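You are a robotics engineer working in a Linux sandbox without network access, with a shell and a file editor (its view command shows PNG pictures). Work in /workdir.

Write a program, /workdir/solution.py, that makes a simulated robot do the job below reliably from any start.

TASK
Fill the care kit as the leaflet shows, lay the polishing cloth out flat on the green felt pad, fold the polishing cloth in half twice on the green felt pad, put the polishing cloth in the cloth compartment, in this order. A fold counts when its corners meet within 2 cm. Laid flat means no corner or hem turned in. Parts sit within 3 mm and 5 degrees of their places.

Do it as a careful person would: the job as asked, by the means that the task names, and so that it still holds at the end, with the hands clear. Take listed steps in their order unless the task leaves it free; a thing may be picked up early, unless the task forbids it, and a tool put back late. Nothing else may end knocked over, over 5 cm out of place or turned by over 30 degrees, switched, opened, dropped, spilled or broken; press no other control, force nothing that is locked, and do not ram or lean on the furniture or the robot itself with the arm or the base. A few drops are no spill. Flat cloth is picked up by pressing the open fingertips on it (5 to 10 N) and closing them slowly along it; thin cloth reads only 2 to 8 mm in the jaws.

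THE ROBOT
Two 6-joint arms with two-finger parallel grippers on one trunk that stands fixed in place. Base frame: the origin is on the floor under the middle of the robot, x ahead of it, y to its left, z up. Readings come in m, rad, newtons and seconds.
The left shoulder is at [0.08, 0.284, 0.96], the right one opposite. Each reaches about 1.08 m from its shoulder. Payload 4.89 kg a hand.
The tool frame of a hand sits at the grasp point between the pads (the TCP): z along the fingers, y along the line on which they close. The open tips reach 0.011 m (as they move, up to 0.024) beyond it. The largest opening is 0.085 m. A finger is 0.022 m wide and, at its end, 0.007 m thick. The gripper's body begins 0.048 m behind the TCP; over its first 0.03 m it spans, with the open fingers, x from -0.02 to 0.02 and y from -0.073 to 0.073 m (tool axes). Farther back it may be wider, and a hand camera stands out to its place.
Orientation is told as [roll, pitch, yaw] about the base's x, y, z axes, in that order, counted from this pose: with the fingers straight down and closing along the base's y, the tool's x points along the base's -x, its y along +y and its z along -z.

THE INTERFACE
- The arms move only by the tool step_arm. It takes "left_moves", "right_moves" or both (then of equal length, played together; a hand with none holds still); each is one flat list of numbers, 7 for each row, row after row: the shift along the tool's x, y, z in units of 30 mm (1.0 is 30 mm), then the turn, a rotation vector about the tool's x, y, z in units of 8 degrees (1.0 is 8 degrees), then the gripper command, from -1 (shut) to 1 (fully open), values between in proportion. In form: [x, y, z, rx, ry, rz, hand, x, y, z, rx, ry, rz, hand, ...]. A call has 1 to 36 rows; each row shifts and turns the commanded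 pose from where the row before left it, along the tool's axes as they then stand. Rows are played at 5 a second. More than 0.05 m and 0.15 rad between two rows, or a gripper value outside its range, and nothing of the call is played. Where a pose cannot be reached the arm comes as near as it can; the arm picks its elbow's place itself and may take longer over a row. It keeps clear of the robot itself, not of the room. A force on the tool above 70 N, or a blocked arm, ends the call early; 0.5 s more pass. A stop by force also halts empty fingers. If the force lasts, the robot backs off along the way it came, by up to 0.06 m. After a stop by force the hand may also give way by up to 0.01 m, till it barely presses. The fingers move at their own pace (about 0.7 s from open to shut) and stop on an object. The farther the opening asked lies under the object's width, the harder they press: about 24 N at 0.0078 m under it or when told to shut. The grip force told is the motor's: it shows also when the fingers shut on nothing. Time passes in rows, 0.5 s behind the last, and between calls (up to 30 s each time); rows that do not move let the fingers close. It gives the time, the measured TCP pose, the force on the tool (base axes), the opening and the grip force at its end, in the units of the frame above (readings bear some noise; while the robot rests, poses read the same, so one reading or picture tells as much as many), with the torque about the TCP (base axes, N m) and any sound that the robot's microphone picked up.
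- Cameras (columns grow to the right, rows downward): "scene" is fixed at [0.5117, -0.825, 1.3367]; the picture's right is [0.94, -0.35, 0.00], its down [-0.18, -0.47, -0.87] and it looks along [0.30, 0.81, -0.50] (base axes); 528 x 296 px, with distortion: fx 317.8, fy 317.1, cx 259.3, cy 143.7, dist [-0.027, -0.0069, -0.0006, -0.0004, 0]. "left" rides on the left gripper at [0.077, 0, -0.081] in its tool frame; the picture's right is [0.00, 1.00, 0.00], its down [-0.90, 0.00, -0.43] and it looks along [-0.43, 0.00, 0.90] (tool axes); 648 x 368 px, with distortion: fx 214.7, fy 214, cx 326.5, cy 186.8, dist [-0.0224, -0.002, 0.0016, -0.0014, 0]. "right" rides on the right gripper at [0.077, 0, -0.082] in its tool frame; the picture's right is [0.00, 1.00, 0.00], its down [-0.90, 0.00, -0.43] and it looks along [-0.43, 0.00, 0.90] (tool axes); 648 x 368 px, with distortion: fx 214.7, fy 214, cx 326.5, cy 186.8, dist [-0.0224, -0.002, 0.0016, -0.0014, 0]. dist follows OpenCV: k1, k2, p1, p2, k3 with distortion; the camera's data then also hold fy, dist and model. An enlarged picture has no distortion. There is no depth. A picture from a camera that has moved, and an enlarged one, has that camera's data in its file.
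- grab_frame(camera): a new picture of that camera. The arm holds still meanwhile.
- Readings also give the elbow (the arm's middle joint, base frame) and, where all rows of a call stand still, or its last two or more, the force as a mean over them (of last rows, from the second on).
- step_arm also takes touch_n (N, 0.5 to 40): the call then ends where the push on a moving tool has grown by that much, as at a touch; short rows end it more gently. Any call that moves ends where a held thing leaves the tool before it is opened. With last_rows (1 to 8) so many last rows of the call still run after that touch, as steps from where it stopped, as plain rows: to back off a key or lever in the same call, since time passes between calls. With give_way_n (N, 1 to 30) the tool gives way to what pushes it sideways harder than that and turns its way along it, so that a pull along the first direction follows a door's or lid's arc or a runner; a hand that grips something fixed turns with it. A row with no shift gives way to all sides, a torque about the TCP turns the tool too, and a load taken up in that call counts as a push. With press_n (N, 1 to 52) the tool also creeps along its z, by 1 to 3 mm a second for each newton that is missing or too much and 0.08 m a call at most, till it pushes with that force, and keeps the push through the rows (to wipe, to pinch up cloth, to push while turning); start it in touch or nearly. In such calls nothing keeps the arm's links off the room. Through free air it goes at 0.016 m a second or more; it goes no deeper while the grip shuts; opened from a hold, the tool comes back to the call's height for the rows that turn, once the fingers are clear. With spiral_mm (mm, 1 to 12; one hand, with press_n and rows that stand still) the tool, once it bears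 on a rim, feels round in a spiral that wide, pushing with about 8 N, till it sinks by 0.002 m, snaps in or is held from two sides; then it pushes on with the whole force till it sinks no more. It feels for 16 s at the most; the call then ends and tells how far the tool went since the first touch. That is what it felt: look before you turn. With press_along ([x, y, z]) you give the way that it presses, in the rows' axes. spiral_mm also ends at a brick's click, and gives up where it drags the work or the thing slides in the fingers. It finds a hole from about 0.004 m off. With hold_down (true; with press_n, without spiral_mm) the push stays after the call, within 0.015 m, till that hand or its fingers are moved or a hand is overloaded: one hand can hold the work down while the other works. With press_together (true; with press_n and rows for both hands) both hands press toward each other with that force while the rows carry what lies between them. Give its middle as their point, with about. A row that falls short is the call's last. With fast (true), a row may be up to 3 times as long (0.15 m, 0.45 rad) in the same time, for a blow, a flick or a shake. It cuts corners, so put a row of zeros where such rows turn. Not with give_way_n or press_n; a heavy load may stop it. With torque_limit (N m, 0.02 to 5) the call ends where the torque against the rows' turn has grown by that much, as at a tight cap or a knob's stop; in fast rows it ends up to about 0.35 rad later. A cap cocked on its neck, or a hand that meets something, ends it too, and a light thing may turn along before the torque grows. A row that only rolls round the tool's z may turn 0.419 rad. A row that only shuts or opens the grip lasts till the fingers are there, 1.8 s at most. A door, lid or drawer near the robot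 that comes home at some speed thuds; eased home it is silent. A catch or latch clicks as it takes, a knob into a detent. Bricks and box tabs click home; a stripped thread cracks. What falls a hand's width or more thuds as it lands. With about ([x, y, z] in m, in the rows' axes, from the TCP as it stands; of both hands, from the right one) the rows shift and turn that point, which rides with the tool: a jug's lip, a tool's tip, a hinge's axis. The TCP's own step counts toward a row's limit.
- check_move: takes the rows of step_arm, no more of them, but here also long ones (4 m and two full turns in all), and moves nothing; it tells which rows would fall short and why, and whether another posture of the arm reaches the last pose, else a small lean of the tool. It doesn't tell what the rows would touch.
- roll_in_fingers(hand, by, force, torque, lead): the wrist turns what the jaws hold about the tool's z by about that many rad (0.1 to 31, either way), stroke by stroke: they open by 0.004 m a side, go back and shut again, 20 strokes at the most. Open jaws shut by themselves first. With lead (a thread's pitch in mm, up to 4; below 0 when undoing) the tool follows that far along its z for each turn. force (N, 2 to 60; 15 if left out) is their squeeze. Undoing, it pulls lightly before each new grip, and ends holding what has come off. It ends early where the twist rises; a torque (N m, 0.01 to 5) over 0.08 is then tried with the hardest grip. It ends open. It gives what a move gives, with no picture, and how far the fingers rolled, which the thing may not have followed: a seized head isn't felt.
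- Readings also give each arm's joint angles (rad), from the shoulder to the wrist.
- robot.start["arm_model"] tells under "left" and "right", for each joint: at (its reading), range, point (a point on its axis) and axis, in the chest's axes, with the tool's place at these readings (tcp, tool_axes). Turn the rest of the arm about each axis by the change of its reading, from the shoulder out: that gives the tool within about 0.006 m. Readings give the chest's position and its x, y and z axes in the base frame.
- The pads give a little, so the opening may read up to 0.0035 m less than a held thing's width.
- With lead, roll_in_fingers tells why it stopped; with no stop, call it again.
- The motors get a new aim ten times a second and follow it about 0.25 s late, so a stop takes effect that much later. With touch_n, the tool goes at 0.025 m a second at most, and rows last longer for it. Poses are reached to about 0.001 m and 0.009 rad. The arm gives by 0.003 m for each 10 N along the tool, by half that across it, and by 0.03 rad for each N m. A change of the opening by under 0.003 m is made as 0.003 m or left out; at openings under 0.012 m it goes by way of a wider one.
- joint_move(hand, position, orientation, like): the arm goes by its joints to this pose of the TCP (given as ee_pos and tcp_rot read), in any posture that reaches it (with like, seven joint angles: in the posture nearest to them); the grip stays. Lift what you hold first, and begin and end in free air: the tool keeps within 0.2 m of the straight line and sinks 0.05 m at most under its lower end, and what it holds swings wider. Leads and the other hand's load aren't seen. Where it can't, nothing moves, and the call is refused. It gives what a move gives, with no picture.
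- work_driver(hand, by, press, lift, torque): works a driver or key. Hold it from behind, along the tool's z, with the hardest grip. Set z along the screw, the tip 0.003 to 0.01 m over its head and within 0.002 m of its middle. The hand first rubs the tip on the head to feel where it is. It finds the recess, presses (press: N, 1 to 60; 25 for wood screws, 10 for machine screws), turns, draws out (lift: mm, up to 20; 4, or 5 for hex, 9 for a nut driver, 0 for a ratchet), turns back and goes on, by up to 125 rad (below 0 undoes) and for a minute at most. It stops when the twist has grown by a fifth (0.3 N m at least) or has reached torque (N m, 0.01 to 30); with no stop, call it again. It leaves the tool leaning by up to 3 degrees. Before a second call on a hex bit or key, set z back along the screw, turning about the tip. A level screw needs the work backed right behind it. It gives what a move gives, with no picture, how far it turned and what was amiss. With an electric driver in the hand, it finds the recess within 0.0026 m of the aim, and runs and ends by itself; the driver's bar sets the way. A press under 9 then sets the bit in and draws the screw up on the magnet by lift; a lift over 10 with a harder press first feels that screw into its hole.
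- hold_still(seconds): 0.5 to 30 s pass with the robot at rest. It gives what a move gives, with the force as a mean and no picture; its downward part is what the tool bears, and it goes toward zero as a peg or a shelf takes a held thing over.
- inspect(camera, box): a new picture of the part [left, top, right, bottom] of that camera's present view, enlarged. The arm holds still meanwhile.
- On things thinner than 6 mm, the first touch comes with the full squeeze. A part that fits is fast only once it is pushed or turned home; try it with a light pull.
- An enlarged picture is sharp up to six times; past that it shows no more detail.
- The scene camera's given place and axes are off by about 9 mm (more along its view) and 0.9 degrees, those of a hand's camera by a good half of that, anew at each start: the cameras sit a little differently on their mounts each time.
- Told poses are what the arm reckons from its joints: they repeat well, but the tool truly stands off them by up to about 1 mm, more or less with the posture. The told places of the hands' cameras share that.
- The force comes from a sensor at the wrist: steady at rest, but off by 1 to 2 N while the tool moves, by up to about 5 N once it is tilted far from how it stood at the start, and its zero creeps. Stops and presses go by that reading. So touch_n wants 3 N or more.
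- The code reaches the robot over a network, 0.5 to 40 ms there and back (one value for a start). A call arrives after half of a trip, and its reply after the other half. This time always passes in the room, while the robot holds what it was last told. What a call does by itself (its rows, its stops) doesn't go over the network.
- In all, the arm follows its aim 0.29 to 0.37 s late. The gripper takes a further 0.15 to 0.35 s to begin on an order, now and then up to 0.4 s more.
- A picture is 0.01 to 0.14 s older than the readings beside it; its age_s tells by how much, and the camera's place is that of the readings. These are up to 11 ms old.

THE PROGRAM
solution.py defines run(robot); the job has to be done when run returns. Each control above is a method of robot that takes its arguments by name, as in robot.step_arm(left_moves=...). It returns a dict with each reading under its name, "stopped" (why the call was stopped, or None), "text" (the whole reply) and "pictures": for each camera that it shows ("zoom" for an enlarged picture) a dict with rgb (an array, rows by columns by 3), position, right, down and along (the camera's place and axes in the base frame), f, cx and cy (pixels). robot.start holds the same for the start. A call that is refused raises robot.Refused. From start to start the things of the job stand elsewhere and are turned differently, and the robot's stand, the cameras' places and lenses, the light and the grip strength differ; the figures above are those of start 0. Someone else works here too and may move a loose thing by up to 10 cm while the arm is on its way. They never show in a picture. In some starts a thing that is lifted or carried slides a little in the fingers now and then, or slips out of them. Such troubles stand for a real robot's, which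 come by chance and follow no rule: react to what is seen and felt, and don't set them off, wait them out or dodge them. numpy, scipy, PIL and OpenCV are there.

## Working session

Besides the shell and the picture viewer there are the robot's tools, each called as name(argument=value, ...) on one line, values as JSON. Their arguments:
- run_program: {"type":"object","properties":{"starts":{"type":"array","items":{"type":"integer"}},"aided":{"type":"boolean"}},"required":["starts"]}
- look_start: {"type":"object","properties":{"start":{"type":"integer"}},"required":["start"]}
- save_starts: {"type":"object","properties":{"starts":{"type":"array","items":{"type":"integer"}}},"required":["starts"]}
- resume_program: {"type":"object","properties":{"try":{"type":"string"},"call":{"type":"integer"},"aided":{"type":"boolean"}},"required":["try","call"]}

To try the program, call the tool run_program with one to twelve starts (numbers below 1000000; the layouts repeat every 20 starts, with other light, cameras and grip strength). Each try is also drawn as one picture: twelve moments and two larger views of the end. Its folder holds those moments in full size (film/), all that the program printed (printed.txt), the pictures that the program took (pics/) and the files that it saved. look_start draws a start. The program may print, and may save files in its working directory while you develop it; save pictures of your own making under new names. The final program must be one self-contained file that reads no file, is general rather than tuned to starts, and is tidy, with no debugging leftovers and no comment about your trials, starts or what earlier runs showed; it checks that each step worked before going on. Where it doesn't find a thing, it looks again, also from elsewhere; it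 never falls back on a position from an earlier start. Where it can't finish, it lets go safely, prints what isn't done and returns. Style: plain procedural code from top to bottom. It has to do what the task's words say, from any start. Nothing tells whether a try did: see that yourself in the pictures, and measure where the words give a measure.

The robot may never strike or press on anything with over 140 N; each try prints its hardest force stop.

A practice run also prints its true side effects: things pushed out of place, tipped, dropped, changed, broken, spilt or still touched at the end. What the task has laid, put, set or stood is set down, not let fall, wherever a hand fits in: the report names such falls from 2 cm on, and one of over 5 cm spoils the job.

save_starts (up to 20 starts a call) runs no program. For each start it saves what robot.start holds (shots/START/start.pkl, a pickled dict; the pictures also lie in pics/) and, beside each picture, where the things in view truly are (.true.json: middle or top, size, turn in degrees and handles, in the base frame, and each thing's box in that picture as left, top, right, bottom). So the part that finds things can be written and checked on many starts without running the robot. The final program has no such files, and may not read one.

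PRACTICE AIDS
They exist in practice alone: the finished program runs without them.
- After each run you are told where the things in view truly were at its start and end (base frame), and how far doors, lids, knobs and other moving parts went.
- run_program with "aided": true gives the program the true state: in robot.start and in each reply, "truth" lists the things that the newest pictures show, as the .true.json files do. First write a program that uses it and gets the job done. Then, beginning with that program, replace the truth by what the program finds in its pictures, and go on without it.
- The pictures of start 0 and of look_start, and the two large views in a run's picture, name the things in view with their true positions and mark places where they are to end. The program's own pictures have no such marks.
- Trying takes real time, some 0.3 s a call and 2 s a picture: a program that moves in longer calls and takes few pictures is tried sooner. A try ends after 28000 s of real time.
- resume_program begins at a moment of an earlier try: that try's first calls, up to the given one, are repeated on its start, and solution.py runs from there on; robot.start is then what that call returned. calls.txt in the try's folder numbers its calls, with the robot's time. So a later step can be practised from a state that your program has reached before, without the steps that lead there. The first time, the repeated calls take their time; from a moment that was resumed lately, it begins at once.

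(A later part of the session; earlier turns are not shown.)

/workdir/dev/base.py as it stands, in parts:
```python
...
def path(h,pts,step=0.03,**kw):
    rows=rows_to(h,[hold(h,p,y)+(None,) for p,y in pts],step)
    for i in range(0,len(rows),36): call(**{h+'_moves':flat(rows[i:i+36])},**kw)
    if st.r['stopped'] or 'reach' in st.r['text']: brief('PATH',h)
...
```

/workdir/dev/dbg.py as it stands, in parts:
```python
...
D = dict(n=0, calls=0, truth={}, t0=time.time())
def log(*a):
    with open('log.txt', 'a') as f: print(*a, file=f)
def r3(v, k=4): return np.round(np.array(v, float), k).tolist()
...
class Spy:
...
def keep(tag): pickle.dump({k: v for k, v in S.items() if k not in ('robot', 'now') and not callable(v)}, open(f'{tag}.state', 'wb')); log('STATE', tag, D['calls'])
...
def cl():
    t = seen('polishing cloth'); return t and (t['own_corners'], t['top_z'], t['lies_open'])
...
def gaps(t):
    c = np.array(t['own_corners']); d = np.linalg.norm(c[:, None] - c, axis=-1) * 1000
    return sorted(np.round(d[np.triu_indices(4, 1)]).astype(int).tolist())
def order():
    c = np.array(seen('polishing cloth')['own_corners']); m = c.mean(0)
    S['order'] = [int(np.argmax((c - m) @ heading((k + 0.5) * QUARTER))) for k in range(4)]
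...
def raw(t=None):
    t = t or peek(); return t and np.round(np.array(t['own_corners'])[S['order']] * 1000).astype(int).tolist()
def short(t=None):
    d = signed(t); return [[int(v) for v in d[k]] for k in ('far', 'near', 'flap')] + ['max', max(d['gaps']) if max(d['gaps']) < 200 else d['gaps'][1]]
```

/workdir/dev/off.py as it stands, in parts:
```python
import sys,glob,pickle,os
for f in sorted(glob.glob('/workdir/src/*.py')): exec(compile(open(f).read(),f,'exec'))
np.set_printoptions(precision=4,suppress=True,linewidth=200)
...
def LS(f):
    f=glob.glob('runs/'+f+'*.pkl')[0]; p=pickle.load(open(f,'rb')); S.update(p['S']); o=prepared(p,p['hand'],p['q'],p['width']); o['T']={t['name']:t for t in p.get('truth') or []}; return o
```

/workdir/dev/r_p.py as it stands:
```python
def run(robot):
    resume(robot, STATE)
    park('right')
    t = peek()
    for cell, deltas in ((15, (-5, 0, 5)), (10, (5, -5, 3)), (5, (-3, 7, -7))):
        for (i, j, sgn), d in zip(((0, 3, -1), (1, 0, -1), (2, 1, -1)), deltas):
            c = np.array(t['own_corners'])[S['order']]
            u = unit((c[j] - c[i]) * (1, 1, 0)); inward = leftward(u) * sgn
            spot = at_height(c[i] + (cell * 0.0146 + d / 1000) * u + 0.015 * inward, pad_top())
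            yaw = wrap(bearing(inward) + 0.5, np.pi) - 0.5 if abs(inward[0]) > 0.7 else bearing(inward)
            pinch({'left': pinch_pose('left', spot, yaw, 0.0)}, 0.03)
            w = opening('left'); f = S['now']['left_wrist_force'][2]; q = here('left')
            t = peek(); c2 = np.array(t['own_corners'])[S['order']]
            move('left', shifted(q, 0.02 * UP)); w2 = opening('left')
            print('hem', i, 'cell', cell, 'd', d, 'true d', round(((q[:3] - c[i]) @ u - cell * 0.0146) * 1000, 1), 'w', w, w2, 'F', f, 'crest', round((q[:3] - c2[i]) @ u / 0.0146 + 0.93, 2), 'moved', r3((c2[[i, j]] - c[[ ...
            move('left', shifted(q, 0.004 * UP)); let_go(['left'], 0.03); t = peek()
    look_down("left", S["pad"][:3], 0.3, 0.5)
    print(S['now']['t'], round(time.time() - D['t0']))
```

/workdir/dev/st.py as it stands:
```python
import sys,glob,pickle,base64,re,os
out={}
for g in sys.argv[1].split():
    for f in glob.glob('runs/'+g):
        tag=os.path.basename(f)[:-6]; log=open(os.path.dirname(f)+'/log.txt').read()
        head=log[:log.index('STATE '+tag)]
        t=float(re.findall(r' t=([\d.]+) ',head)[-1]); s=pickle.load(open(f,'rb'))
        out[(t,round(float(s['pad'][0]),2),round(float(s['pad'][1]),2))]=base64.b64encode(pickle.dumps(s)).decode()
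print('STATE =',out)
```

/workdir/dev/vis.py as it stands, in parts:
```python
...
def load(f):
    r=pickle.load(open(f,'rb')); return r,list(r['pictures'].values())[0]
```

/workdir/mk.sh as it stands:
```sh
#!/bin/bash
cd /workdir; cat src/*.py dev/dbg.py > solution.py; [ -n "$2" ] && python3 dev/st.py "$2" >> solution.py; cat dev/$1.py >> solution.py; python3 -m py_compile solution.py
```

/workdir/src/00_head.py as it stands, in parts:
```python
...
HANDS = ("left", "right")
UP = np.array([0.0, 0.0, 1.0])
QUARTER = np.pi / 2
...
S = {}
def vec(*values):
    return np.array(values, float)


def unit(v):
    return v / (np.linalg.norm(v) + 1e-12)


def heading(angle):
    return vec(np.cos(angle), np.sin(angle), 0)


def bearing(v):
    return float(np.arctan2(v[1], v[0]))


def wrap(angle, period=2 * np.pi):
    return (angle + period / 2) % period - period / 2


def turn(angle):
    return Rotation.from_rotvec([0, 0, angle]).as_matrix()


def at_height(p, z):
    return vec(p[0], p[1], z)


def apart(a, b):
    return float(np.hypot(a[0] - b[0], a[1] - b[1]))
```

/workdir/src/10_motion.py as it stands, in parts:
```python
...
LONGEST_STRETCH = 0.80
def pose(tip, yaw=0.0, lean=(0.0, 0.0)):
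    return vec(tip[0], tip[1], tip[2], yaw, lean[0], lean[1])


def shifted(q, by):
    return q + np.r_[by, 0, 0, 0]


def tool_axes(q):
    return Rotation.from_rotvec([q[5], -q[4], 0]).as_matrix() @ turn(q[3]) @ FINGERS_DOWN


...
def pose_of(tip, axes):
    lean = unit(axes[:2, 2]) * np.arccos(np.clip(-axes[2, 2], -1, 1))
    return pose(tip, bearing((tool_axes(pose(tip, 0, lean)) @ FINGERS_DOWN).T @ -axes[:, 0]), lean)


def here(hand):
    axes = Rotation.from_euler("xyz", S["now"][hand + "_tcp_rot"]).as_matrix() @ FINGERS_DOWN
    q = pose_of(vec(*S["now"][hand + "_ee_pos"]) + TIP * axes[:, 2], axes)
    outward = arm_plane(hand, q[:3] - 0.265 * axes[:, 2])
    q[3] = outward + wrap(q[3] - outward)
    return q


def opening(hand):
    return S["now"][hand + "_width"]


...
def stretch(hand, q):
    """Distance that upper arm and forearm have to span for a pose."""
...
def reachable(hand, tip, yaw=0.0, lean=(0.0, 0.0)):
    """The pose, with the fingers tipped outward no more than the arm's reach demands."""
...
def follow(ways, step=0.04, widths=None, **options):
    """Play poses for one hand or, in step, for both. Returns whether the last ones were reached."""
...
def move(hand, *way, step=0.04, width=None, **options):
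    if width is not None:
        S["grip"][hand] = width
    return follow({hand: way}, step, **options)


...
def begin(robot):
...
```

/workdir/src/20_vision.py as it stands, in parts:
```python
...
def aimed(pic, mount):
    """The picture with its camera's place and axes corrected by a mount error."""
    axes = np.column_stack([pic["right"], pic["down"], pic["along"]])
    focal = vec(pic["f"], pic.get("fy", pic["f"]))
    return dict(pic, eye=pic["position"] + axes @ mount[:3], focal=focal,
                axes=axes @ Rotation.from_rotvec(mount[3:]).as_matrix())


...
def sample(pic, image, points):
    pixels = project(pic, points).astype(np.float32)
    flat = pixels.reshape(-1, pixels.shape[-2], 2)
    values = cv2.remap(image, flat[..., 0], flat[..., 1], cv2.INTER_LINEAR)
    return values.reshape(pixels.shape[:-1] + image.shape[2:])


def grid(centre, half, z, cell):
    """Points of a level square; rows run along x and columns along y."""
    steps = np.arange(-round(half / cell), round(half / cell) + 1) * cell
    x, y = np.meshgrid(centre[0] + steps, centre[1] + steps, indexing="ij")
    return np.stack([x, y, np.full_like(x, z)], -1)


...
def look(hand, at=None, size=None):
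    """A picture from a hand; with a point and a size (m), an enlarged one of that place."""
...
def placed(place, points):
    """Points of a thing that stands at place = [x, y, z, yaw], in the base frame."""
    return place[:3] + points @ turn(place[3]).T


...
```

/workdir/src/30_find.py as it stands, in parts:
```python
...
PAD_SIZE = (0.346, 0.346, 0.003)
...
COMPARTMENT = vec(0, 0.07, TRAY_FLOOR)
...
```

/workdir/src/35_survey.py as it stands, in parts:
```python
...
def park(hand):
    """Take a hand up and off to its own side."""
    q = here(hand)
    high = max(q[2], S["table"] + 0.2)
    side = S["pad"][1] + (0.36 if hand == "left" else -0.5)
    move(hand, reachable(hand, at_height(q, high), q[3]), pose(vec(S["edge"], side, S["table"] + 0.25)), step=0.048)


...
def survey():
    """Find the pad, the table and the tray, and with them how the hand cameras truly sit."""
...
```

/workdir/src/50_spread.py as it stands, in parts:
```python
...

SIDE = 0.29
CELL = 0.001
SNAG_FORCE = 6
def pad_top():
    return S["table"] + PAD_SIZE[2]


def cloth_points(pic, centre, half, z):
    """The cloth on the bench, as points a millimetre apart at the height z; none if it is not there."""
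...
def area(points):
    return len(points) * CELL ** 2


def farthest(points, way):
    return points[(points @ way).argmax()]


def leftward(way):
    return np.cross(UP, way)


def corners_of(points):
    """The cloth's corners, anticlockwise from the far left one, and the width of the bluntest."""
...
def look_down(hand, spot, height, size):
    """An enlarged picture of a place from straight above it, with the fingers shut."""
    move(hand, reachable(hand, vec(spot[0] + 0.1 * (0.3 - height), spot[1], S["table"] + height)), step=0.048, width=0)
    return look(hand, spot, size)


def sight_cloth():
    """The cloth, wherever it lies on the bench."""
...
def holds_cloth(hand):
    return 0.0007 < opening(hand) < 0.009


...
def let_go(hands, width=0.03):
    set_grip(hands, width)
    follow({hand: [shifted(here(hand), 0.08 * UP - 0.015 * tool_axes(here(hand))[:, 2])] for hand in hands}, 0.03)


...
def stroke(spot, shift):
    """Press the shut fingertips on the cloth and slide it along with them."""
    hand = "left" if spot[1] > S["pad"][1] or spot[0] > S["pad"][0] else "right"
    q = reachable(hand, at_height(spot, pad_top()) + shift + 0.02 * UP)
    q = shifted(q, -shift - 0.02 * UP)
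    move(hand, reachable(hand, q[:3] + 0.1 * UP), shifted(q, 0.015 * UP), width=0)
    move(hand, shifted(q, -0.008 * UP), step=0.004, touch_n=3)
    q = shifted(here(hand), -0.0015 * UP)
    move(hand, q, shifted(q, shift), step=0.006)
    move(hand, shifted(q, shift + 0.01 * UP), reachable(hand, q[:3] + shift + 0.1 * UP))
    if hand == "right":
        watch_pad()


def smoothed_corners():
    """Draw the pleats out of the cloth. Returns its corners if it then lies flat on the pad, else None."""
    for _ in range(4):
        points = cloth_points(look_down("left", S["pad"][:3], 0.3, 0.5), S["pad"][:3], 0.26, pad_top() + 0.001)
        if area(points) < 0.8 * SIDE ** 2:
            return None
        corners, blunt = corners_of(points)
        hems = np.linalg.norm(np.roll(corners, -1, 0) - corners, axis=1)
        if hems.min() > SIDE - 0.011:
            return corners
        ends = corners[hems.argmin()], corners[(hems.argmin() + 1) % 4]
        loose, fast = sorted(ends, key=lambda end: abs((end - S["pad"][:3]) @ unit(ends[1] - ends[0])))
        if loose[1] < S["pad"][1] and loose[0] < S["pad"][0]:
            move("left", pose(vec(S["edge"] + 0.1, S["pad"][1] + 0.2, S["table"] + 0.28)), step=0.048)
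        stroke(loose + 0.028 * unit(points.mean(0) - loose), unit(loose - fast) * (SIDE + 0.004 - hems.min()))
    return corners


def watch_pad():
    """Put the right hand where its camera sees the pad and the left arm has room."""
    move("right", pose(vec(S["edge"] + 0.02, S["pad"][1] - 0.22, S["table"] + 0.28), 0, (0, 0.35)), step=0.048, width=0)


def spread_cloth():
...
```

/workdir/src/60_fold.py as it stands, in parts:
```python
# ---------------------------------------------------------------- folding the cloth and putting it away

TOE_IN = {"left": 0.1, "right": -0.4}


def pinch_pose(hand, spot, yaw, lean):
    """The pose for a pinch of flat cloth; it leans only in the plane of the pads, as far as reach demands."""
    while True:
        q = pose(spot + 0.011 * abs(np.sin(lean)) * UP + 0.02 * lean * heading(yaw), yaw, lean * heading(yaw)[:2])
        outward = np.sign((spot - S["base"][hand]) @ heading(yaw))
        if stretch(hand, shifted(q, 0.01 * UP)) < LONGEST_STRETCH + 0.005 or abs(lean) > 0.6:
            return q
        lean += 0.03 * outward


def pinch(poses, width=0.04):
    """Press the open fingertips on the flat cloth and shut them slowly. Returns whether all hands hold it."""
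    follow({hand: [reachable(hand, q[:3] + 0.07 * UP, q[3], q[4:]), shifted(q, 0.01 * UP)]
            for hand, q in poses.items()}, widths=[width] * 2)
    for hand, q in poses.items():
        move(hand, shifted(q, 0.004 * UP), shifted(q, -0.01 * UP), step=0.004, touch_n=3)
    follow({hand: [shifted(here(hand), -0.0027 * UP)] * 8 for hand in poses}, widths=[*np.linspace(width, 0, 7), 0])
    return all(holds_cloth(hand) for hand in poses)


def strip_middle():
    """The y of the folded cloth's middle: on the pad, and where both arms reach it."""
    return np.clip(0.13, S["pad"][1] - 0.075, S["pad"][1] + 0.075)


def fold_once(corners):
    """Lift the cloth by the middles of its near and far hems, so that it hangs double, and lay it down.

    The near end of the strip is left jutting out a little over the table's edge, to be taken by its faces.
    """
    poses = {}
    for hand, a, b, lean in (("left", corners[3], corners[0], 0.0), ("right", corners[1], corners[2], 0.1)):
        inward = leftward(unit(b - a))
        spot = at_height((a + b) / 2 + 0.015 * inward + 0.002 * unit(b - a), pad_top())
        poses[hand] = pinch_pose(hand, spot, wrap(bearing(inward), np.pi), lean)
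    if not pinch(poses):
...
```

resume_program(try="040_start3", call=43, aided=true)

```text
start 3: the program ran to its end; ended at 227 s after 85 calls; force stops 0; side effects: none; picture: runs/052_start3/film.png
truly, at the start (base frame, m): cork block middle [0.653, -0.134, 0.755], turned -90.0 degrees; wax tin middle [0.653, -0.056, 0.756], turned 169.0 degrees; wax brush middle [0.694, -0.377, 0.77], turned 8.0 degrees; oil bottle middle [0.668, -0.221, 0.786], turned -110.0 degrees; yellow wax stick middle [0.636, -0.363, 0.771], turned -131.0 degrees; red wax stick middle [0.735, -0.537, 0.771], turned -172.0 degrees; black wax stick middle [0.673, -0.459, 0.771], turned -133.0 degrees; polishing cloth middle [0.787, 0.511, 0.757], its own corners [[0.694, 0.546, 0.741], [0.695, 0.467, 0.749], [0.872, 0.515, 0.741], [0.86, 0.607, 0.743]], 28% lying open; green felt pad top [0.795, 0.165, 0.743], turned -90.0 degrees; cloth compartment top [0.862, -0.15, 0.746], turned -90.0 degrees; care kit tray middle [0.862, -0.22, 0.757], turned -90.0 degrees
truly, at the end (base frame, m): cork block middle [0.653, -0.134, 0.755], turned -90.0 degrees; wax tin middle [0.653, -0.056, 0.756], turned 169.0 degrees; wax brush middle [0.694, -0.377, 0.77], turned 8.0 degrees; oil bottle middle [0.668, -0.221, 0.786], turned -110.0 degrees; yellow wax stick middle [0.636, -0.363, 0.771], turned -131.0 degrees; red wax stick middle [0.735, -0.537, 0.771], turned -172.0 degrees; black wax stick middle [0.673, -0.459, 0.771], turned -133.0 degrees; polishing cloth middle [0.795, 0.174, 0.745], its own corners [[0.957, 0.278, 0.744], [0.916, 0.017, 0.745], [0.628, 0.073, 0.744], [0.678, 0.32, 0.744]], 88% lying open; green felt pad top [0.795, 0.165, 0.743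], turned -90.0 degrees; cloth compartment top [0.862, -0.15, 0.746], turned -90.0 degrees; care kit tray middle [0.862, -0.22, 0.757], turned -90.0 degrees
hem 0 cell 15 d -5 true d -5.3 w 0.0014 0.0014 F 4.6 crest 14.77 moved [12.0, -22.0]
hem 1 cell 15 d 0 true d 0.3 w 0.0022 0.0022 F 4.8 crest 15.05 moved [13.0, -15.0]
hem 2 cell 15 d 5 true d 5.1 w 0.0022 0.0022 F 6.0 crest 15.31 moved [14.0, -15.0]
hem 0 cell 10 d 5 true d 4.8 w 0.0 0.0 F 4.7 crest 10.45 moved [12.0, -0.0]
hem 1 cell 10 d -5 true d -3.3 w 0.0014 0.0014 F 5.3 crest 9.62 moved [16.0, -10.0]
hem 2 cell 10 d 3 true d 3.5 w 0.0022 0.0022 F 6.1 crest 10.15 moved [15.0, -0.0]
hem 0 cell 5 d -3 true d -2.2 w 0.0022 0.0022 F 4.8 crest 4.59 moved [17.0, 0.0]
hem 1 cell 5 d 7 true d 7.9 w 0.0079 0.004 F 5.9 crest 6.08 moved [6.0, -0.0]
hem 2 cell 5 d -7 true d -6.9 w 0.0076 0.0 F 7.4 crest 1.95 moved [51.0, 0.0]
226.6 343
```

```bash
cd /workdir && cat dev/off.py | head -40; python3 - <<'E'
import pickle,glob,cv2,numpy as np,sys
sys.path.insert(0,'dev')
src=''.join(open(f).read() for f in sorted(glob.glob('src/*.py'))); exec(src)
ims=[]
for f in ['047_start41/012','047_start41/013','047_start42/013','047_start43/013','047_start49/013','051_start41/014','051_start43/012','051_start44/012','051_start44/013','051_start49/013']:
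    p=pickle.load(open(glob.glob('runs/'+f+'*.pkl')[0],'rb')); t=[t for t in p['truth'] if t['name']=='polishing cloth'][0]
    c=np.array(t['own_corners'])[1]; pic=aimed(p,p['S']['mount']['left'])
    g=grid(c+(-0.05,0.05,0),0.075,0.745,0.0005); im=sample(pic,p['rgb'],g)[::-1,::-1,::-1].astype(np.float32)
    l=im.mean(-1,keepdims=True); m=np.median(l); im=np.clip(im+2.0*(l-m),0,255).astype(np.uint8).copy()
    cv2.putText(im,f+' %.0f'%(c[2]*1000),(3,12),0,0.4,(255,0,255)); ims.append(im)
cv2.imwrite('v/a.png',np.vstack([np.hstack(ims[:5]),np.hstack(ims[5:])]))
E
```

```text
import sys,glob,pickle,os
for f in sorted(glob.glob('/workdir/src/*.py')): exec(compile(open(f).read(),f,'exec'))
np.set_printoptions(precision=4,suppress=True,linewidth=200)
S["grey"]={}; S["mount"]={h:np.zeros(6) for h in HANDS}
def L(d,n):
    p=pickle.load(open(f'{d}/{n}.pkl','rb')); return prepared(p,p['hand'],p['q'],p['width'])
def TR(d):
    s=int(d.split('start')[1])%20; import json; T={}
    for f in glob.glob(f'/workdir/shots/{s}/pics/*.true.json'): T.update({t['name']:t for t in json.load(open(f))['things']})
    for f in glob.glob(d+'/p_*.pkl'): T.update({t['name']:t for t in pickle.load(open(f,'rb'))['truth'] or []})
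    return T
def show(ims,cols,W=None,out='v/a.png'):
    ims=[np.clip(i,0,255).astype(np.uint8) for i in ims]; ims=[i if i.ndim==3 else np.dstack([i]*3) for i in ims]
    W=W or 1400//cols; H=int(W*ims[0].shape[0]/ims[0].shape[1]); ims=[cv2.resize(i,(W,H),interpolation=cv2.INTER_AREA) for i in ims]
    while len(ims)%cols: ims.append(ims[0]*0)
    cv2.imwrite(out,np.vstack([np.hstack(ims[i:i+cols]) for i in range(0,len(ims),cols)])[...,::-1])
def tv(pic,c,half,z,cell=0.001,image=None):
    return np.ascontiguousarray(sample(pic,pic['rgb'] if image is None else image,grid(c,half,z,cell))[::-1,::-1])
DS=sorted(glob.glob('runs/03[23]_start*'))
def LS(f):
    f=glob.glob('runs/'+f+'*.pkl')[0]; p=pickle.load(open(f,'rb')); S.update(p['S']); o=prepared(p,p['hand'],p['q'],p['width']); o['T']={t['name']:t for t in p.get('truth') or []}; return o
```

View /workdir/v/a.png

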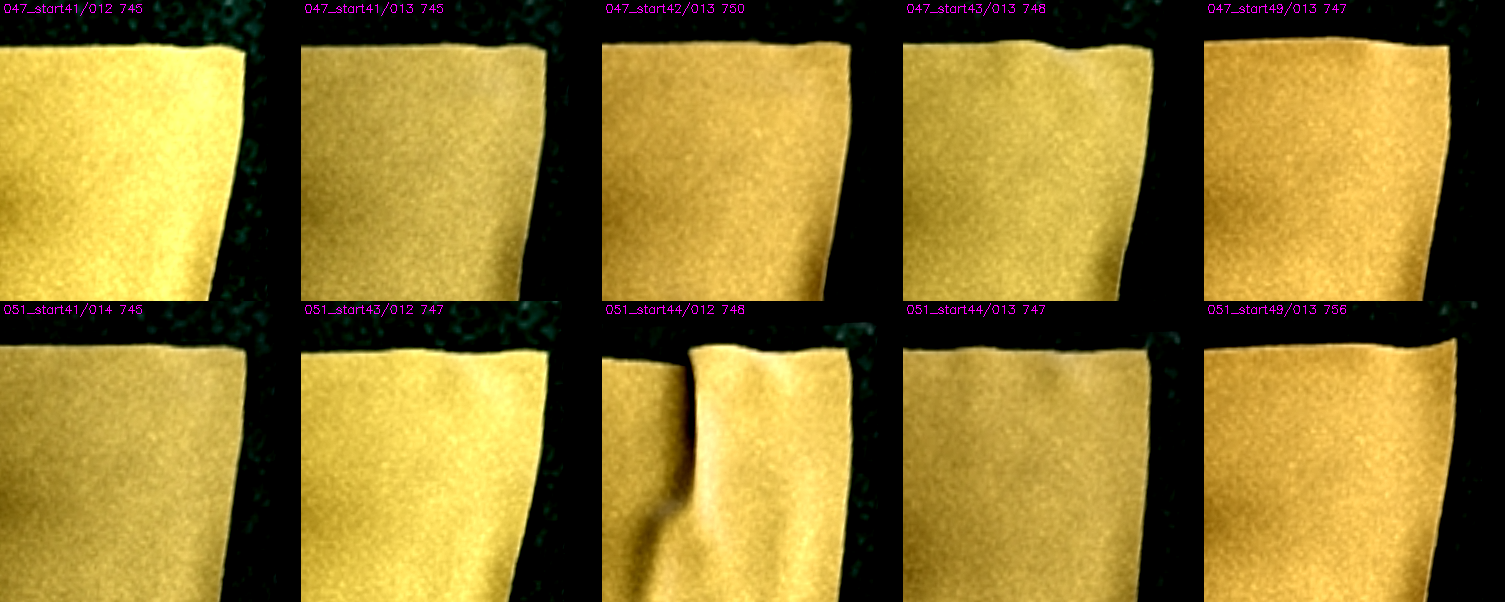

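```bash
cd /workdir && for r in 047_start41 047_start42 047_start43 047_start49 051_start41 051_start43 051_start44 051_start49; do echo $r; sed -n '/wing_spans/,/STATE flat/p' runs/$r/log.txt | grep "cloth (" | tail -n +2 | python3 -c "
import sys,re,numpy as np
for l in sys.stdin:
    c=np.array(eval(re.search(r'\(\[\[.*?\]\]',l).group()[1:]))*1000; m=c.mean(0)
    c=c[[int(np.argmax((c-m)[:,:2]@[np.cos(a),np.sin(a)])) for a in (np.arange(4)+.5)*np.pi/2]]
    d=lambda i,j:int(np.linalg.norm(c[i]-c[j]))
    print('   left',d(0,1),'near',d(1,2),'right',d(2,3),'far',d(3,0),'diag FL-NR',d(0,2),'NL-FR',d(1,3), c[:,:2].astype(int).tolist())
"; done
```

```text
047_start41
   left 287 near 277 right 287 far 286 diag FL-NR 390 NL-FR 414 [[1002, 338], [716, 367], [701, 90], [986, 52]]
   left 287 near 296 right 284 far 285 diag FL-NR 400 NL-FR 414 [[1002, 337], [716, 367], [702, 71], [986, 52]]
047_start42
   left 288 near 261 right 289 far 287 diag FL-NR 383 NL-FR 412 [[998, 293], [710, 314], [699, 53], [985, 6]]
   left 290 near 294 right 285 far 287 diag FL-NR 405 NL-FR 412 [[998, 293], [708, 311], [701, 17], [986, 6]]
047_start43
   left 286 near 279 right 287 far 283 diag FL-NR 390 NL-FR 413 [[957, 282], [673, 316], [653, 37], [938, -1]]
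   left 287 near 293 right 287 far 283 diag FL-NR 400 NL-FR 413 [[957, 282], [672, 316], [652, 23], [938, -1]]
047_start49
   left 281 near 273 right 291 far 286 diag FL-NR 386 NL-FR 414 [[948, 193], [668, 220], [650, -53], [939, -93]]
   left 281 near 294 right 288 far 286 diag FL-NR 399 NL-FR 414 [[948, 193], [668, 220], [651, -74], [939, -93]]
051_start41
   left 281 near 281 right 287 far 288 diag FL-NR 388 NL-FR 415 [[997, 338], [717, 366], [702, 85], [987, 50]]
   left 296 near 285 right 281 far 281 diag FL-NR 389 NL-FR 418 [[998, 337], [703, 367], [703, 82], [983, 56]]
   left 296 near 283 right 293 far 281 diag FL-NR 399 NL-FR 417 [[998, 337], [703, 367], [689, 84], [981, 56]]
051_start43
   left 288 near 274 right 286 far 286 diag FL-NR 385 NL-FR 416 [[950, 285], [663, 313], [653, 39], [937, -1]]
   left 289 near 295 right 285 far 284 diag FL-NR 399 NL-FR 416 [[950, 284], [662, 313], [652, 18], [937, 0]]
051_start44
   left 291 near 287 right 286 far 255 diag FL-NR 388 NL-FR 404 [[973, 213], [685, 261], [667, -26], [953, -42]]
   left 290 near 288 right 289 far 290 diag FL-NR 410 NL-FR 408 [[972, 251], [682, 262], [669, -26], [958, -39]]
051_start49
   left 286 near 272 right 291 far 283 diag FL-NR 385 NL-FR 415 [[948, 192], [663, 217], [652, -55], [941, -91]]
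   left 287 near 295 right 288 far 284 diag FL-NR 400 NL-FR 416 [[948, 192], [661, 215], [654, -80], [942, -92]]
```

```bash
cd /workdir
python3 - <<'E'
import glob,pickle,sys
exec(open('dev/off.py').read())
def tips(points, depth=0.018):
    out=[]
    for a in np.radians(range(-180,180,5)):
        way=heading(a); t=farthest(points,way)
        near=points[np.linalg.norm(points-t,axis=1)<depth]
        share=len(near)*CELL**2/(np.pi*depth**2)
        if all(apart(t,o[1])>0.02 or share<o[0] for o in out):
            out=[o for o in out if apart(t,o[1])>0.02]+[(share,t,bearing(t-near.mean(0)),bearing(t-points.mean(0)))]
    return sorted(out,key=lambda o:o[0])
seen=set()
for f in sorted(glob.glob('runs/*/*sight_cloth.pkl')):
    k=int(f.split('start')[1].split('/')[0])%20
    if k in seen: continue
    seen.add(k)
    pic=LS(f[5:-4]); t=pic['T'].get('polishing cloth')
    pts=cloth_points(pic,pic['q'][:3],0.5,S['table']+0.01)
    c=np.array(t['own_corners'])
    print(f[5:16],[(round(s*360),int(np.argmin([apart(p,x) for x in c])),round(1000*min(apart(p,x) for x in c)),round(np.degrees(b)),round(np.degrees(b2))) for s,p,b,b2 in tips(pts)[:3]])
E
```

```text
038_start0/ [(65, 1, 87, -58, -89), (99, 1, 11, -149, -143), (99, 3, 57, 43, 34)]
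038_start9/ [(109, 1, 4, -147, -165), (122, 3, 15, 114, 82), (123, 0, 4, 153, 163)]
039_start1/ [(82, 2, 38, 22, -33), (89, 1, 8, -173, 178), (106, 0, 6, 112, 141)]
039_start11 [(104, 1, 10, -120, -131), (133, 0, 5, -169, -167), (135, 2, 47, 16, 8)]
039_start14 [(73, 0, 13, 147, 174), (102, 1, 11, -146, -158), (111, 3, 9, 121, 84)]
039_start19 [(42, 2, 49, 0, 35), (81, 1, 97, -55, -53), (104, 1, 8, -145, -121)]
040_start3/ [(77, 2, 42, -23, -12), (98, 1, 7, -149, -157), (121, 3, 35, 96, 76)]
047_start42 [(79, 2, 25, -18, -2), (82, 1, 96, -57, -74), (112, 1, 5, -125, -138)]
051_start44 [(68, 2, 31, -15, 20), (70, 1, 94, -62, -71), (100, 1, 8, -146, -137)]
```

```bash
cd /workdir && python3 - <<'E'
s=open('src/50_spread.py').read()
s=s.replace("SIDE = 0.29\n","SIDE = 0.294\n")
old=s[s.index("def smoothed_corners"):s.index("def watch_pad")]
new='''def squared(corners):
    """Where the corners of the smooth cloth belong if its longer diagonal stays as it lies."""
    k = int(apart(corners[1], corners[3]) > apart(corners[0], corners[2]))
    middle, out = (corners[k] + corners[k + 2]) / 2, unit(corners[k] - corners[k + 2])
    return np.array([middle + SIDE / np.sqrt(2) * turn((j - k) * QUARTER) @ out for j in range(4)])


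def on_pad(points, margin):
    return np.abs((points - S["pad"][:3]) @ turn(S["pad"][3]))[:, :2].max() < PAD_SIZE[0] / 2 + margin


def smoothed_corners():
    """Stroke the pleats out of the cloth. Returns its corners if it then lies flat on the pad, else None."""
    for strokes_left in (3, 2, 1, 0):
        points = cloth_points(look_down("left", S["pad"][:3], 0.3, 0.5), S["pad"][:3], 0.26, pad_top() + 0.001)
        if area(points) < 0.75 * SIDE ** 2:
            return None
        corners, blunt = corners_of(points)
        lacks = squared(corners) - corners
        slack = np.linalg.norm(lacks, axis=1)
        if slack.max() < (0.006 if strokes_left > 1 else 0.01):
            return corners if blunt < 0.022 and area(points) > 0.93 * SIDE ** 2 and on_pad(corners, 0.015) else None
        for k in np.flatnonzero(slack > 0.005) if strokes_left else ():
            stroke(corners[k] + 0.03 * unit(points.mean(0) - corners[k]), lacks[k] + 0.002 * unit(lacks[k]))
    return None


'''
s=s.replace(old,new)
s=s.replace('''    hand = "left" if spot[1] > S["pad"][1] or spot[0] > S["pad"][0] else "right"
    q = reachable''','''    hand = "left" if spot[1] > S["pad"][1] or spot[0] > S["pad"][0] else "right"
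    if hand == "right":
        move("left", pose(vec(S["edge"] + 0.1, S["pad"][1] + 0.2, S["table"] + 0.28)), step=0.048)
    q = reachable''')
open('src/50_spread.py','w').write(s)

open('src/60_fold.py','w').write('''# ---------------------------------------------------------------- folding the cloth and putting it away

PINCH_WIDTH = 0.033
OVERHANG = 0.027
HEM_PITCH = 1.1
TOE_IN = {"left": 0.1, "right": -0.4}


def pinch_pose(hand, spot, yaw, lean):
    """The pose for a pinch of flat cloth; it leans only in the plane of the pads, as far as reach demands."""
    while True:
        q = pose(spot + 0.011 * abs(np.sin(lean)) * UP + 0.02 * lean * heading(yaw), yaw, lean * heading(yaw)[:2])
        outward = np.sign((spot - S["base"][hand]) @ heading(yaw))
        if stretch(hand, shifted(q, 0.01 * UP)) < LONGEST_STRETCH + 0.005 or abs(lean) > 0.6:
            return q
        lean += 0.03 * outward


def pinch(poses):
    """Press the open fingertips on the flat cloth, shut them slowly and lift it a little.

    Returns whether each hand has a clean, thin ridge; if not, the cloth is put down again.
    """
    follow({hand: [reachable(hand, q[:3] + 0.07 * UP, q[3], q[4:]), shifted(q, 0.01 * UP)]
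            for hand, q in poses.items()}, widths=[PINCH_WIDTH] * 2)
    pressed = {}
    for hand, q in poses.items():
        move(hand, shifted(q, 0.004 * UP), shifted(q, -0.01 * UP), step=0.004, touch_n=3)
        pressed[hand] = shifted(q, (here(hand)[2] - q[2] - 0.0033) * UP)
    follow({hand: [q] * 8 for hand, q in pressed.items()}, widths=[*np.linspace(PINCH_WIDTH, 0, 7), 0])
    log('   pinched', [opening(hand) for hand in poses])
    if all(0.0007 < opening(hand) < 0.006 for hand in poses):
        follow({hand: [shifted(q, 0.025 * UP)] for hand, q in pressed.items()}, 0.012)
        if all(holds_cloth(hand) for hand in poses):
            return True
    follow({hand: [shifted(q, 0.008 * UP)] for hand, q in pressed.items()}, 0.012)
    let_go(list(poses))
    return False


def strip_middle():
    """The y of the folded cloth's middle: on the pad, and where both arms reach it."""
    return np.clip(0.13, S["pad"][1] - 0.075, S["pad"][1] + 0.075)


def far_hem(spots, along):
    """From the left hand as it stands: where the strip's far end is, in line with each of these spots."""
    centre = np.mean(spots, 0)
    points = cloth_points(look("left", centre, 0.2), centre, 0.12, pad_top() + 0.002)
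    in_line = [points[np.abs((points - spot) @ leftward(along)) < 0.01] - spot for spot in spots]
    return np.array([spot + along * ((line @ along).max() if len(line) else 0) for spot, line in zip(spots, in_line)])


def pinch_middles(corners, aside):
    """Pinch the middles of the cloth's far and near hems."""
    poses = {}
    for hand, left, right, side, lean in (("left", corners[0], corners[3], -1, 0.0), ("right", corners[1], corners[2], 1, 0.1)):
        hem = unit(right - left)
        spot = left + (max(apart(left, right) / 2, SIDE / 2 - 0.001) + aside) * hem + side * 0.015 * leftward(hem)
        poses[hand] = pinch_pose(hand, at_height(spot, pad_top()), bearing(leftward(hem)), lean)
    return pinch(poses)


def fold_once():
    """Lift the pinched cloth so that it hangs double, and lay it down on the pad as a strip.

    The strip is then drawn toward the robot till its end juts out over the table's edge.
    """
    start = {hand: here(hand) for hand in HANDS}
    span, skew = apart(start["left"], start["right"]), bearing(start["left"] - start["right"])
    first = at_height(start["left"] + start["right"], 2 * pad_top()) / 2

    def carry(way, step):
        follow({hand: [reachable(hand, middle + side * span * heading(angle), start[hand][3] + angle - skew,
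                                 start[hand][4:]) for middle, angle in way]
                for hand, side in (("left", 0.5), ("right", -0.5))}, step)

    last, left = vec(S["pad"][0] - 0.025, strip_middle() - 0.074, pad_top()), vec(0, 1, 0)
    carry([(first + 0.08 * UP, skew), (first + 0.15 * UP, skew), (last + 0.17 * left + 0.17 * UP, 0)], 0.02)
    carry([(last + behind * left + height * UP, 0)
           for behind, height in ((0.17, 0.135), (0.14, 0.125), (0.08, 0.08), (0, 0.012))], 0.015)
    last = vec(S["edge"] - 0.003 + span / 2, last[1], pad_top() + 0.012)
    for _ in range(3):
        if not all(holds_cloth(hand) for hand in HANDS):
            break
        carry([(last, 0.025)], 0.012)
        end = far_hem([at_height(here("left"), pad_top()) + (0.02, 0.105, 0)], vec(1, 0, 0))[0]
        lack = OVERHANG - SIDE + end[0] - S["edge"]
        log('   lack', round(lack, 4))
        if -0.005 < lack < 0.003:
            break
        last[0] -= np.clip(lack if lack > 0 else lack - 0.008, -0.03, 0.03)
    held = all(holds_cloth(hand) for hand in HANDS)
    let_go(HANDS)
    return held


def sight_folded(height, size, thickness):
    """The folded cloth's points, its corners, and the way from its near end to its far end."""
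    park("right")
    spot = vec(S["pad"][0] - 0.03, strip_middle(), S["table"])
    points = cloth_points(look_down("left", spot, height, size), spot, 0.24, pad_top() + thickness)
    if not len(points):
        return points, np.zeros((4, 3)), vec(1, 0, 0)
    corners = corners_of(points)[0] * (1, 1, 0) + pad_top() * UP
    return points, corners, unit(corners[0] + corners[3] - corners[1] - corners[2])


def is_neat(points, along, length, width):
    """Whether the cloth fills a rectangle that is no larger than this."""
    sides = (np.ptp(points @ along), np.ptp(points @ leftward(along))) if len(points) else (0, 0)
    log('   neat', r3(sides), round(area(points) / (sides[0] * sides[1] + 1e-9), 3))
    return 0.8 * length < sides[0] < length and 0.75 * width < sides[1] < width and area(points) > 0.8 * np.prod(sides)


def hem_pose(hand, tip, along, pitch):
    """A hand's pose on a hem that runs across a direction. It is pitched forward as far as reach demands."""
    while True:
        tilt = Rotation.from_rotvec(-pitch * leftward(along)) * Rotation.from_rotvec(-TOE_IN[hand] * along)
        q = pose_of(tip, tilt.as_matrix() @ tool_axes(pose(tip, bearing(along) - np.sign(TOE_IN[hand]) * QUARTER)))
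        if stretch(hand, q) < LONGEST_STRETCH or pitch > 0.7:
            return q
        pitch += 0.02


def follow_hem(way, along, step, widths=None):
    """Move both hands; each entry of the way holds their fingertips' places and their pitch."""
    return follow({hand: [hem_pose(hand, tips[k], along, pitch) for tips, pitch in way]
                   for k, hand in enumerate(HANDS)}, step, widths)


def grasp_hem(near, along):
    """Take the strip's drooping end by its faces; the lower fingers swing it up before the jaws shut."""
    def jaws(gap, ahead, height):
        lower = near + ahead * along + height * UP
        return lower + gap / 2 * (np.cos(HEM_PITCH) * along + np.sin(HEM_PITCH) * UP), HEM_PITCH

    aside = np.outer((1, -1), leftward(along))
    way_in = [(near + 0.1 * aside + 0.18 * UP, 0.4), (near + 0.02 * aside - 0.04 * along + 0.08 * UP, 0.9),
              jaws(0.056, -0.045, -0.03), jaws(0.056, -0.02, -0.03), jaws(0.056, 0.005, -0.03)]
    closing = [(0.056, 0.005, -0.024), (0.05, 0.005, -0.018), (0.044, 0.004, -0.012), (0.038, 0.002, -0.006),
               (0.032, 0, -0.001), (0.024, 0, 0.001), (0.016, -0.001, 0.002), (0.008, -0.002, 0.003)] + [(0, 0, 0.006)] * 3
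    if follow_hem(way_in, along, 0.035, [0.056] * 5):
        follow_hem([jaws(*stage) for stage in closing], along, 0.02, [stage[0] for stage in closing])
        log('   hem', [opening(h) for h in HANDS])
        if all(0.0007 < opening(hand) < 0.012 for hand in HANDS):
            return True
    follow_hem(way_in[::-1], along, 0.035, [0.056] * 5)
    return False


def fold_again(corners, along):
    """Turn the end of the strip that juts out over onto its other end."""
    far_left, near_left, near_right, far_right = corners
    near = np.array([near_left - 0.022 * leftward(along), near_right + 0.026 * leftward(along)])
    near -= np.outer(near[:, 0] - S["edge"] + 0.009, along) / along[0]
    far = far_left - np.outer((0.022, 0.022 + apart(*near)), unit(far_left - far_right))
    bite = SIDE - np.linalg.norm(far - near, axis=1)
    log('   bite', r3(bite))
    if bite.min() < 0.004 or not grasp_hem(near, along):
        return False
    log('   grasp', r3(near[0], 3), r3(far[0], 3), raw())

    def arch(end, stations):
        middle, half = (near + end) / 2, (end - near) / 2
        follow_hem([(middle - share * np.cos(a) * half + (0.019 + share * np.linalg.norm(half[0]) * np.sin(a)) * UP, pitch)
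                    for a, share, pitch in stations], along, 0.02)

    arch(far - np.outer(bite + 0.026, along),
         ((0.4, 1, 0.9), (0.8, 1, 0.6), (1.2, 0.98, 0.3), (1.57, 0.97, 0), (1.95, 0.96, -0.15)))
    end = far_hem(far, along) - np.outer(bite + 0.018, along)
    arch(end, ((2.35, 0.96, -0.2), (2.75, 0.97, -0.1), (np.pi, 1, 0)))
    held = all(opening(hand) > 0.0007 for hand in HANDS)
    follow_hem([(end + ahead * along + height * UP, 0) for ahead, height in ((0.012, 0.019), (0.03, 0.016), (0.03, 0.046))],
               along, 0.005, [0.03] * 3)
    follow_hem([(end + 0.04 * np.outer((1, -1), leftward(along)) + 0.13 * UP, 0)], along, 0.04)
    return held


def grasp_side(points, along):
    """Take the folded cloth by the middle of its closed right side, with all its layers."""
    across, pitch, width = leftward(along), np.radians(35), 0.034
    middle = ((points @ along).max() + (points @ along).min()) / 2
    side = at_height(farthest(points[np.abs(points @ along - middle) < 0.001], -across), pad_top())
    q = reachable("right", side + 0.0195 * across + 0.0135 * UP, bearing(along), pitch * across[:2])
    before = shifted(q, -0.02 * across)
    move("right", shifted(before, 0.12 * UP - 0.02 * across), shifted(before, 0.01 * UP), before, width=width)
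    move("right", q, step=0.005)
    follow({"right": [shifted(q, k * (0.008 * across - 0.002 * UP)) for k in (0.25, 0.5, 0.75, 1, 1, 1)]},
           widths=width * vec(0.75, 0.5, 0.25, 0, 0, 0))
    log('   side', opening("right"))
    if 0.0023 < opening("right") < 0.014:
        return True
    let_go(["right"], width)
    return False


def draw_into_compartment():
    """Draw the held cloth over the tray's wall like a sledge, so that its layers stay as they lie."""
    ahead = heading(wrap(S["tray"][3], np.pi))
    left, floor = leftward(ahead), placed(S["tray"], COMPARTMENT)

    def at(y, height, lean, x=0.0):
        return reachable("right", floor + x * ahead + y * left + height * UP, bearing(ahead), lean * left[:2])

    first = (here("right")[:3] - floor) @ left
    move("right", at(max(first - 0.07, 0.125), 0.055, 0.6), at(0.08, 0.055, 0.6, 0.008), at(0.0, 0.05, 0.5),
         at(-0.04, 0.035, 0.4), at(-0.058, 0.016, 0.35), step=0.014)
    q = shifted(here("right"), 0.005 * left)
    follow({"right": [q, q, shifted(q, 0.03 * UP - 0.012 * left), shifted(q, 0.1 * UP - 0.02 * left)]}, 0.015, [0.022] * 4)
''')
open('dev/r_cloth.py','w').write('''def cloth_job(c):
    for aside in (0, -0.003, 0.003):
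        if pinch_middles(c, aside): break
        print('pinch failed'); watch_pad(); c = smoothed_corners()
    print('fold1', fold_once())
    s, c, along = sight_folded(0.26, 0.44, 0.002); keep('strip'); print(short(), is_neat(s, along, 0.3, 0.175))
    if not fold_again(c, along): return print('fold2 failed')
    p, c, along = sight_folded(0.22, 0.36, 0.005); keep('packet'); print(short(), is_neat(p, along, 0.175, 0.175)); park('left')
    if not grasp_side(p, along): return print('side failed')
    draw_into_compartment(); look_down('right', placed(S['tray'], COMPARTMENT), 0.2, 0.3); print(short(), r3(np.mean(raw(seen('polishing cloth')), 0) - 1000 * placed(S['tray'], COMPARTMENT), 0))
def run(robot):
    begin(Spy(robot)); survey()
    c = spread_cloth(); order(); keep('flat'); print(cl()[1:], gaps(seen('polishing cloth')))
    if c is not None: cloth_job(c)
    print([l.strip() for l in open('log.txt') if l.startswith(('   pinched', '   lack', '   neat', '   hem', '   bite', '   side'))])
    print(S['now']['t'], round(time.time() - D['t0']))
''')
E
./mk.sh r_cloth
```

```text
(no output)
```

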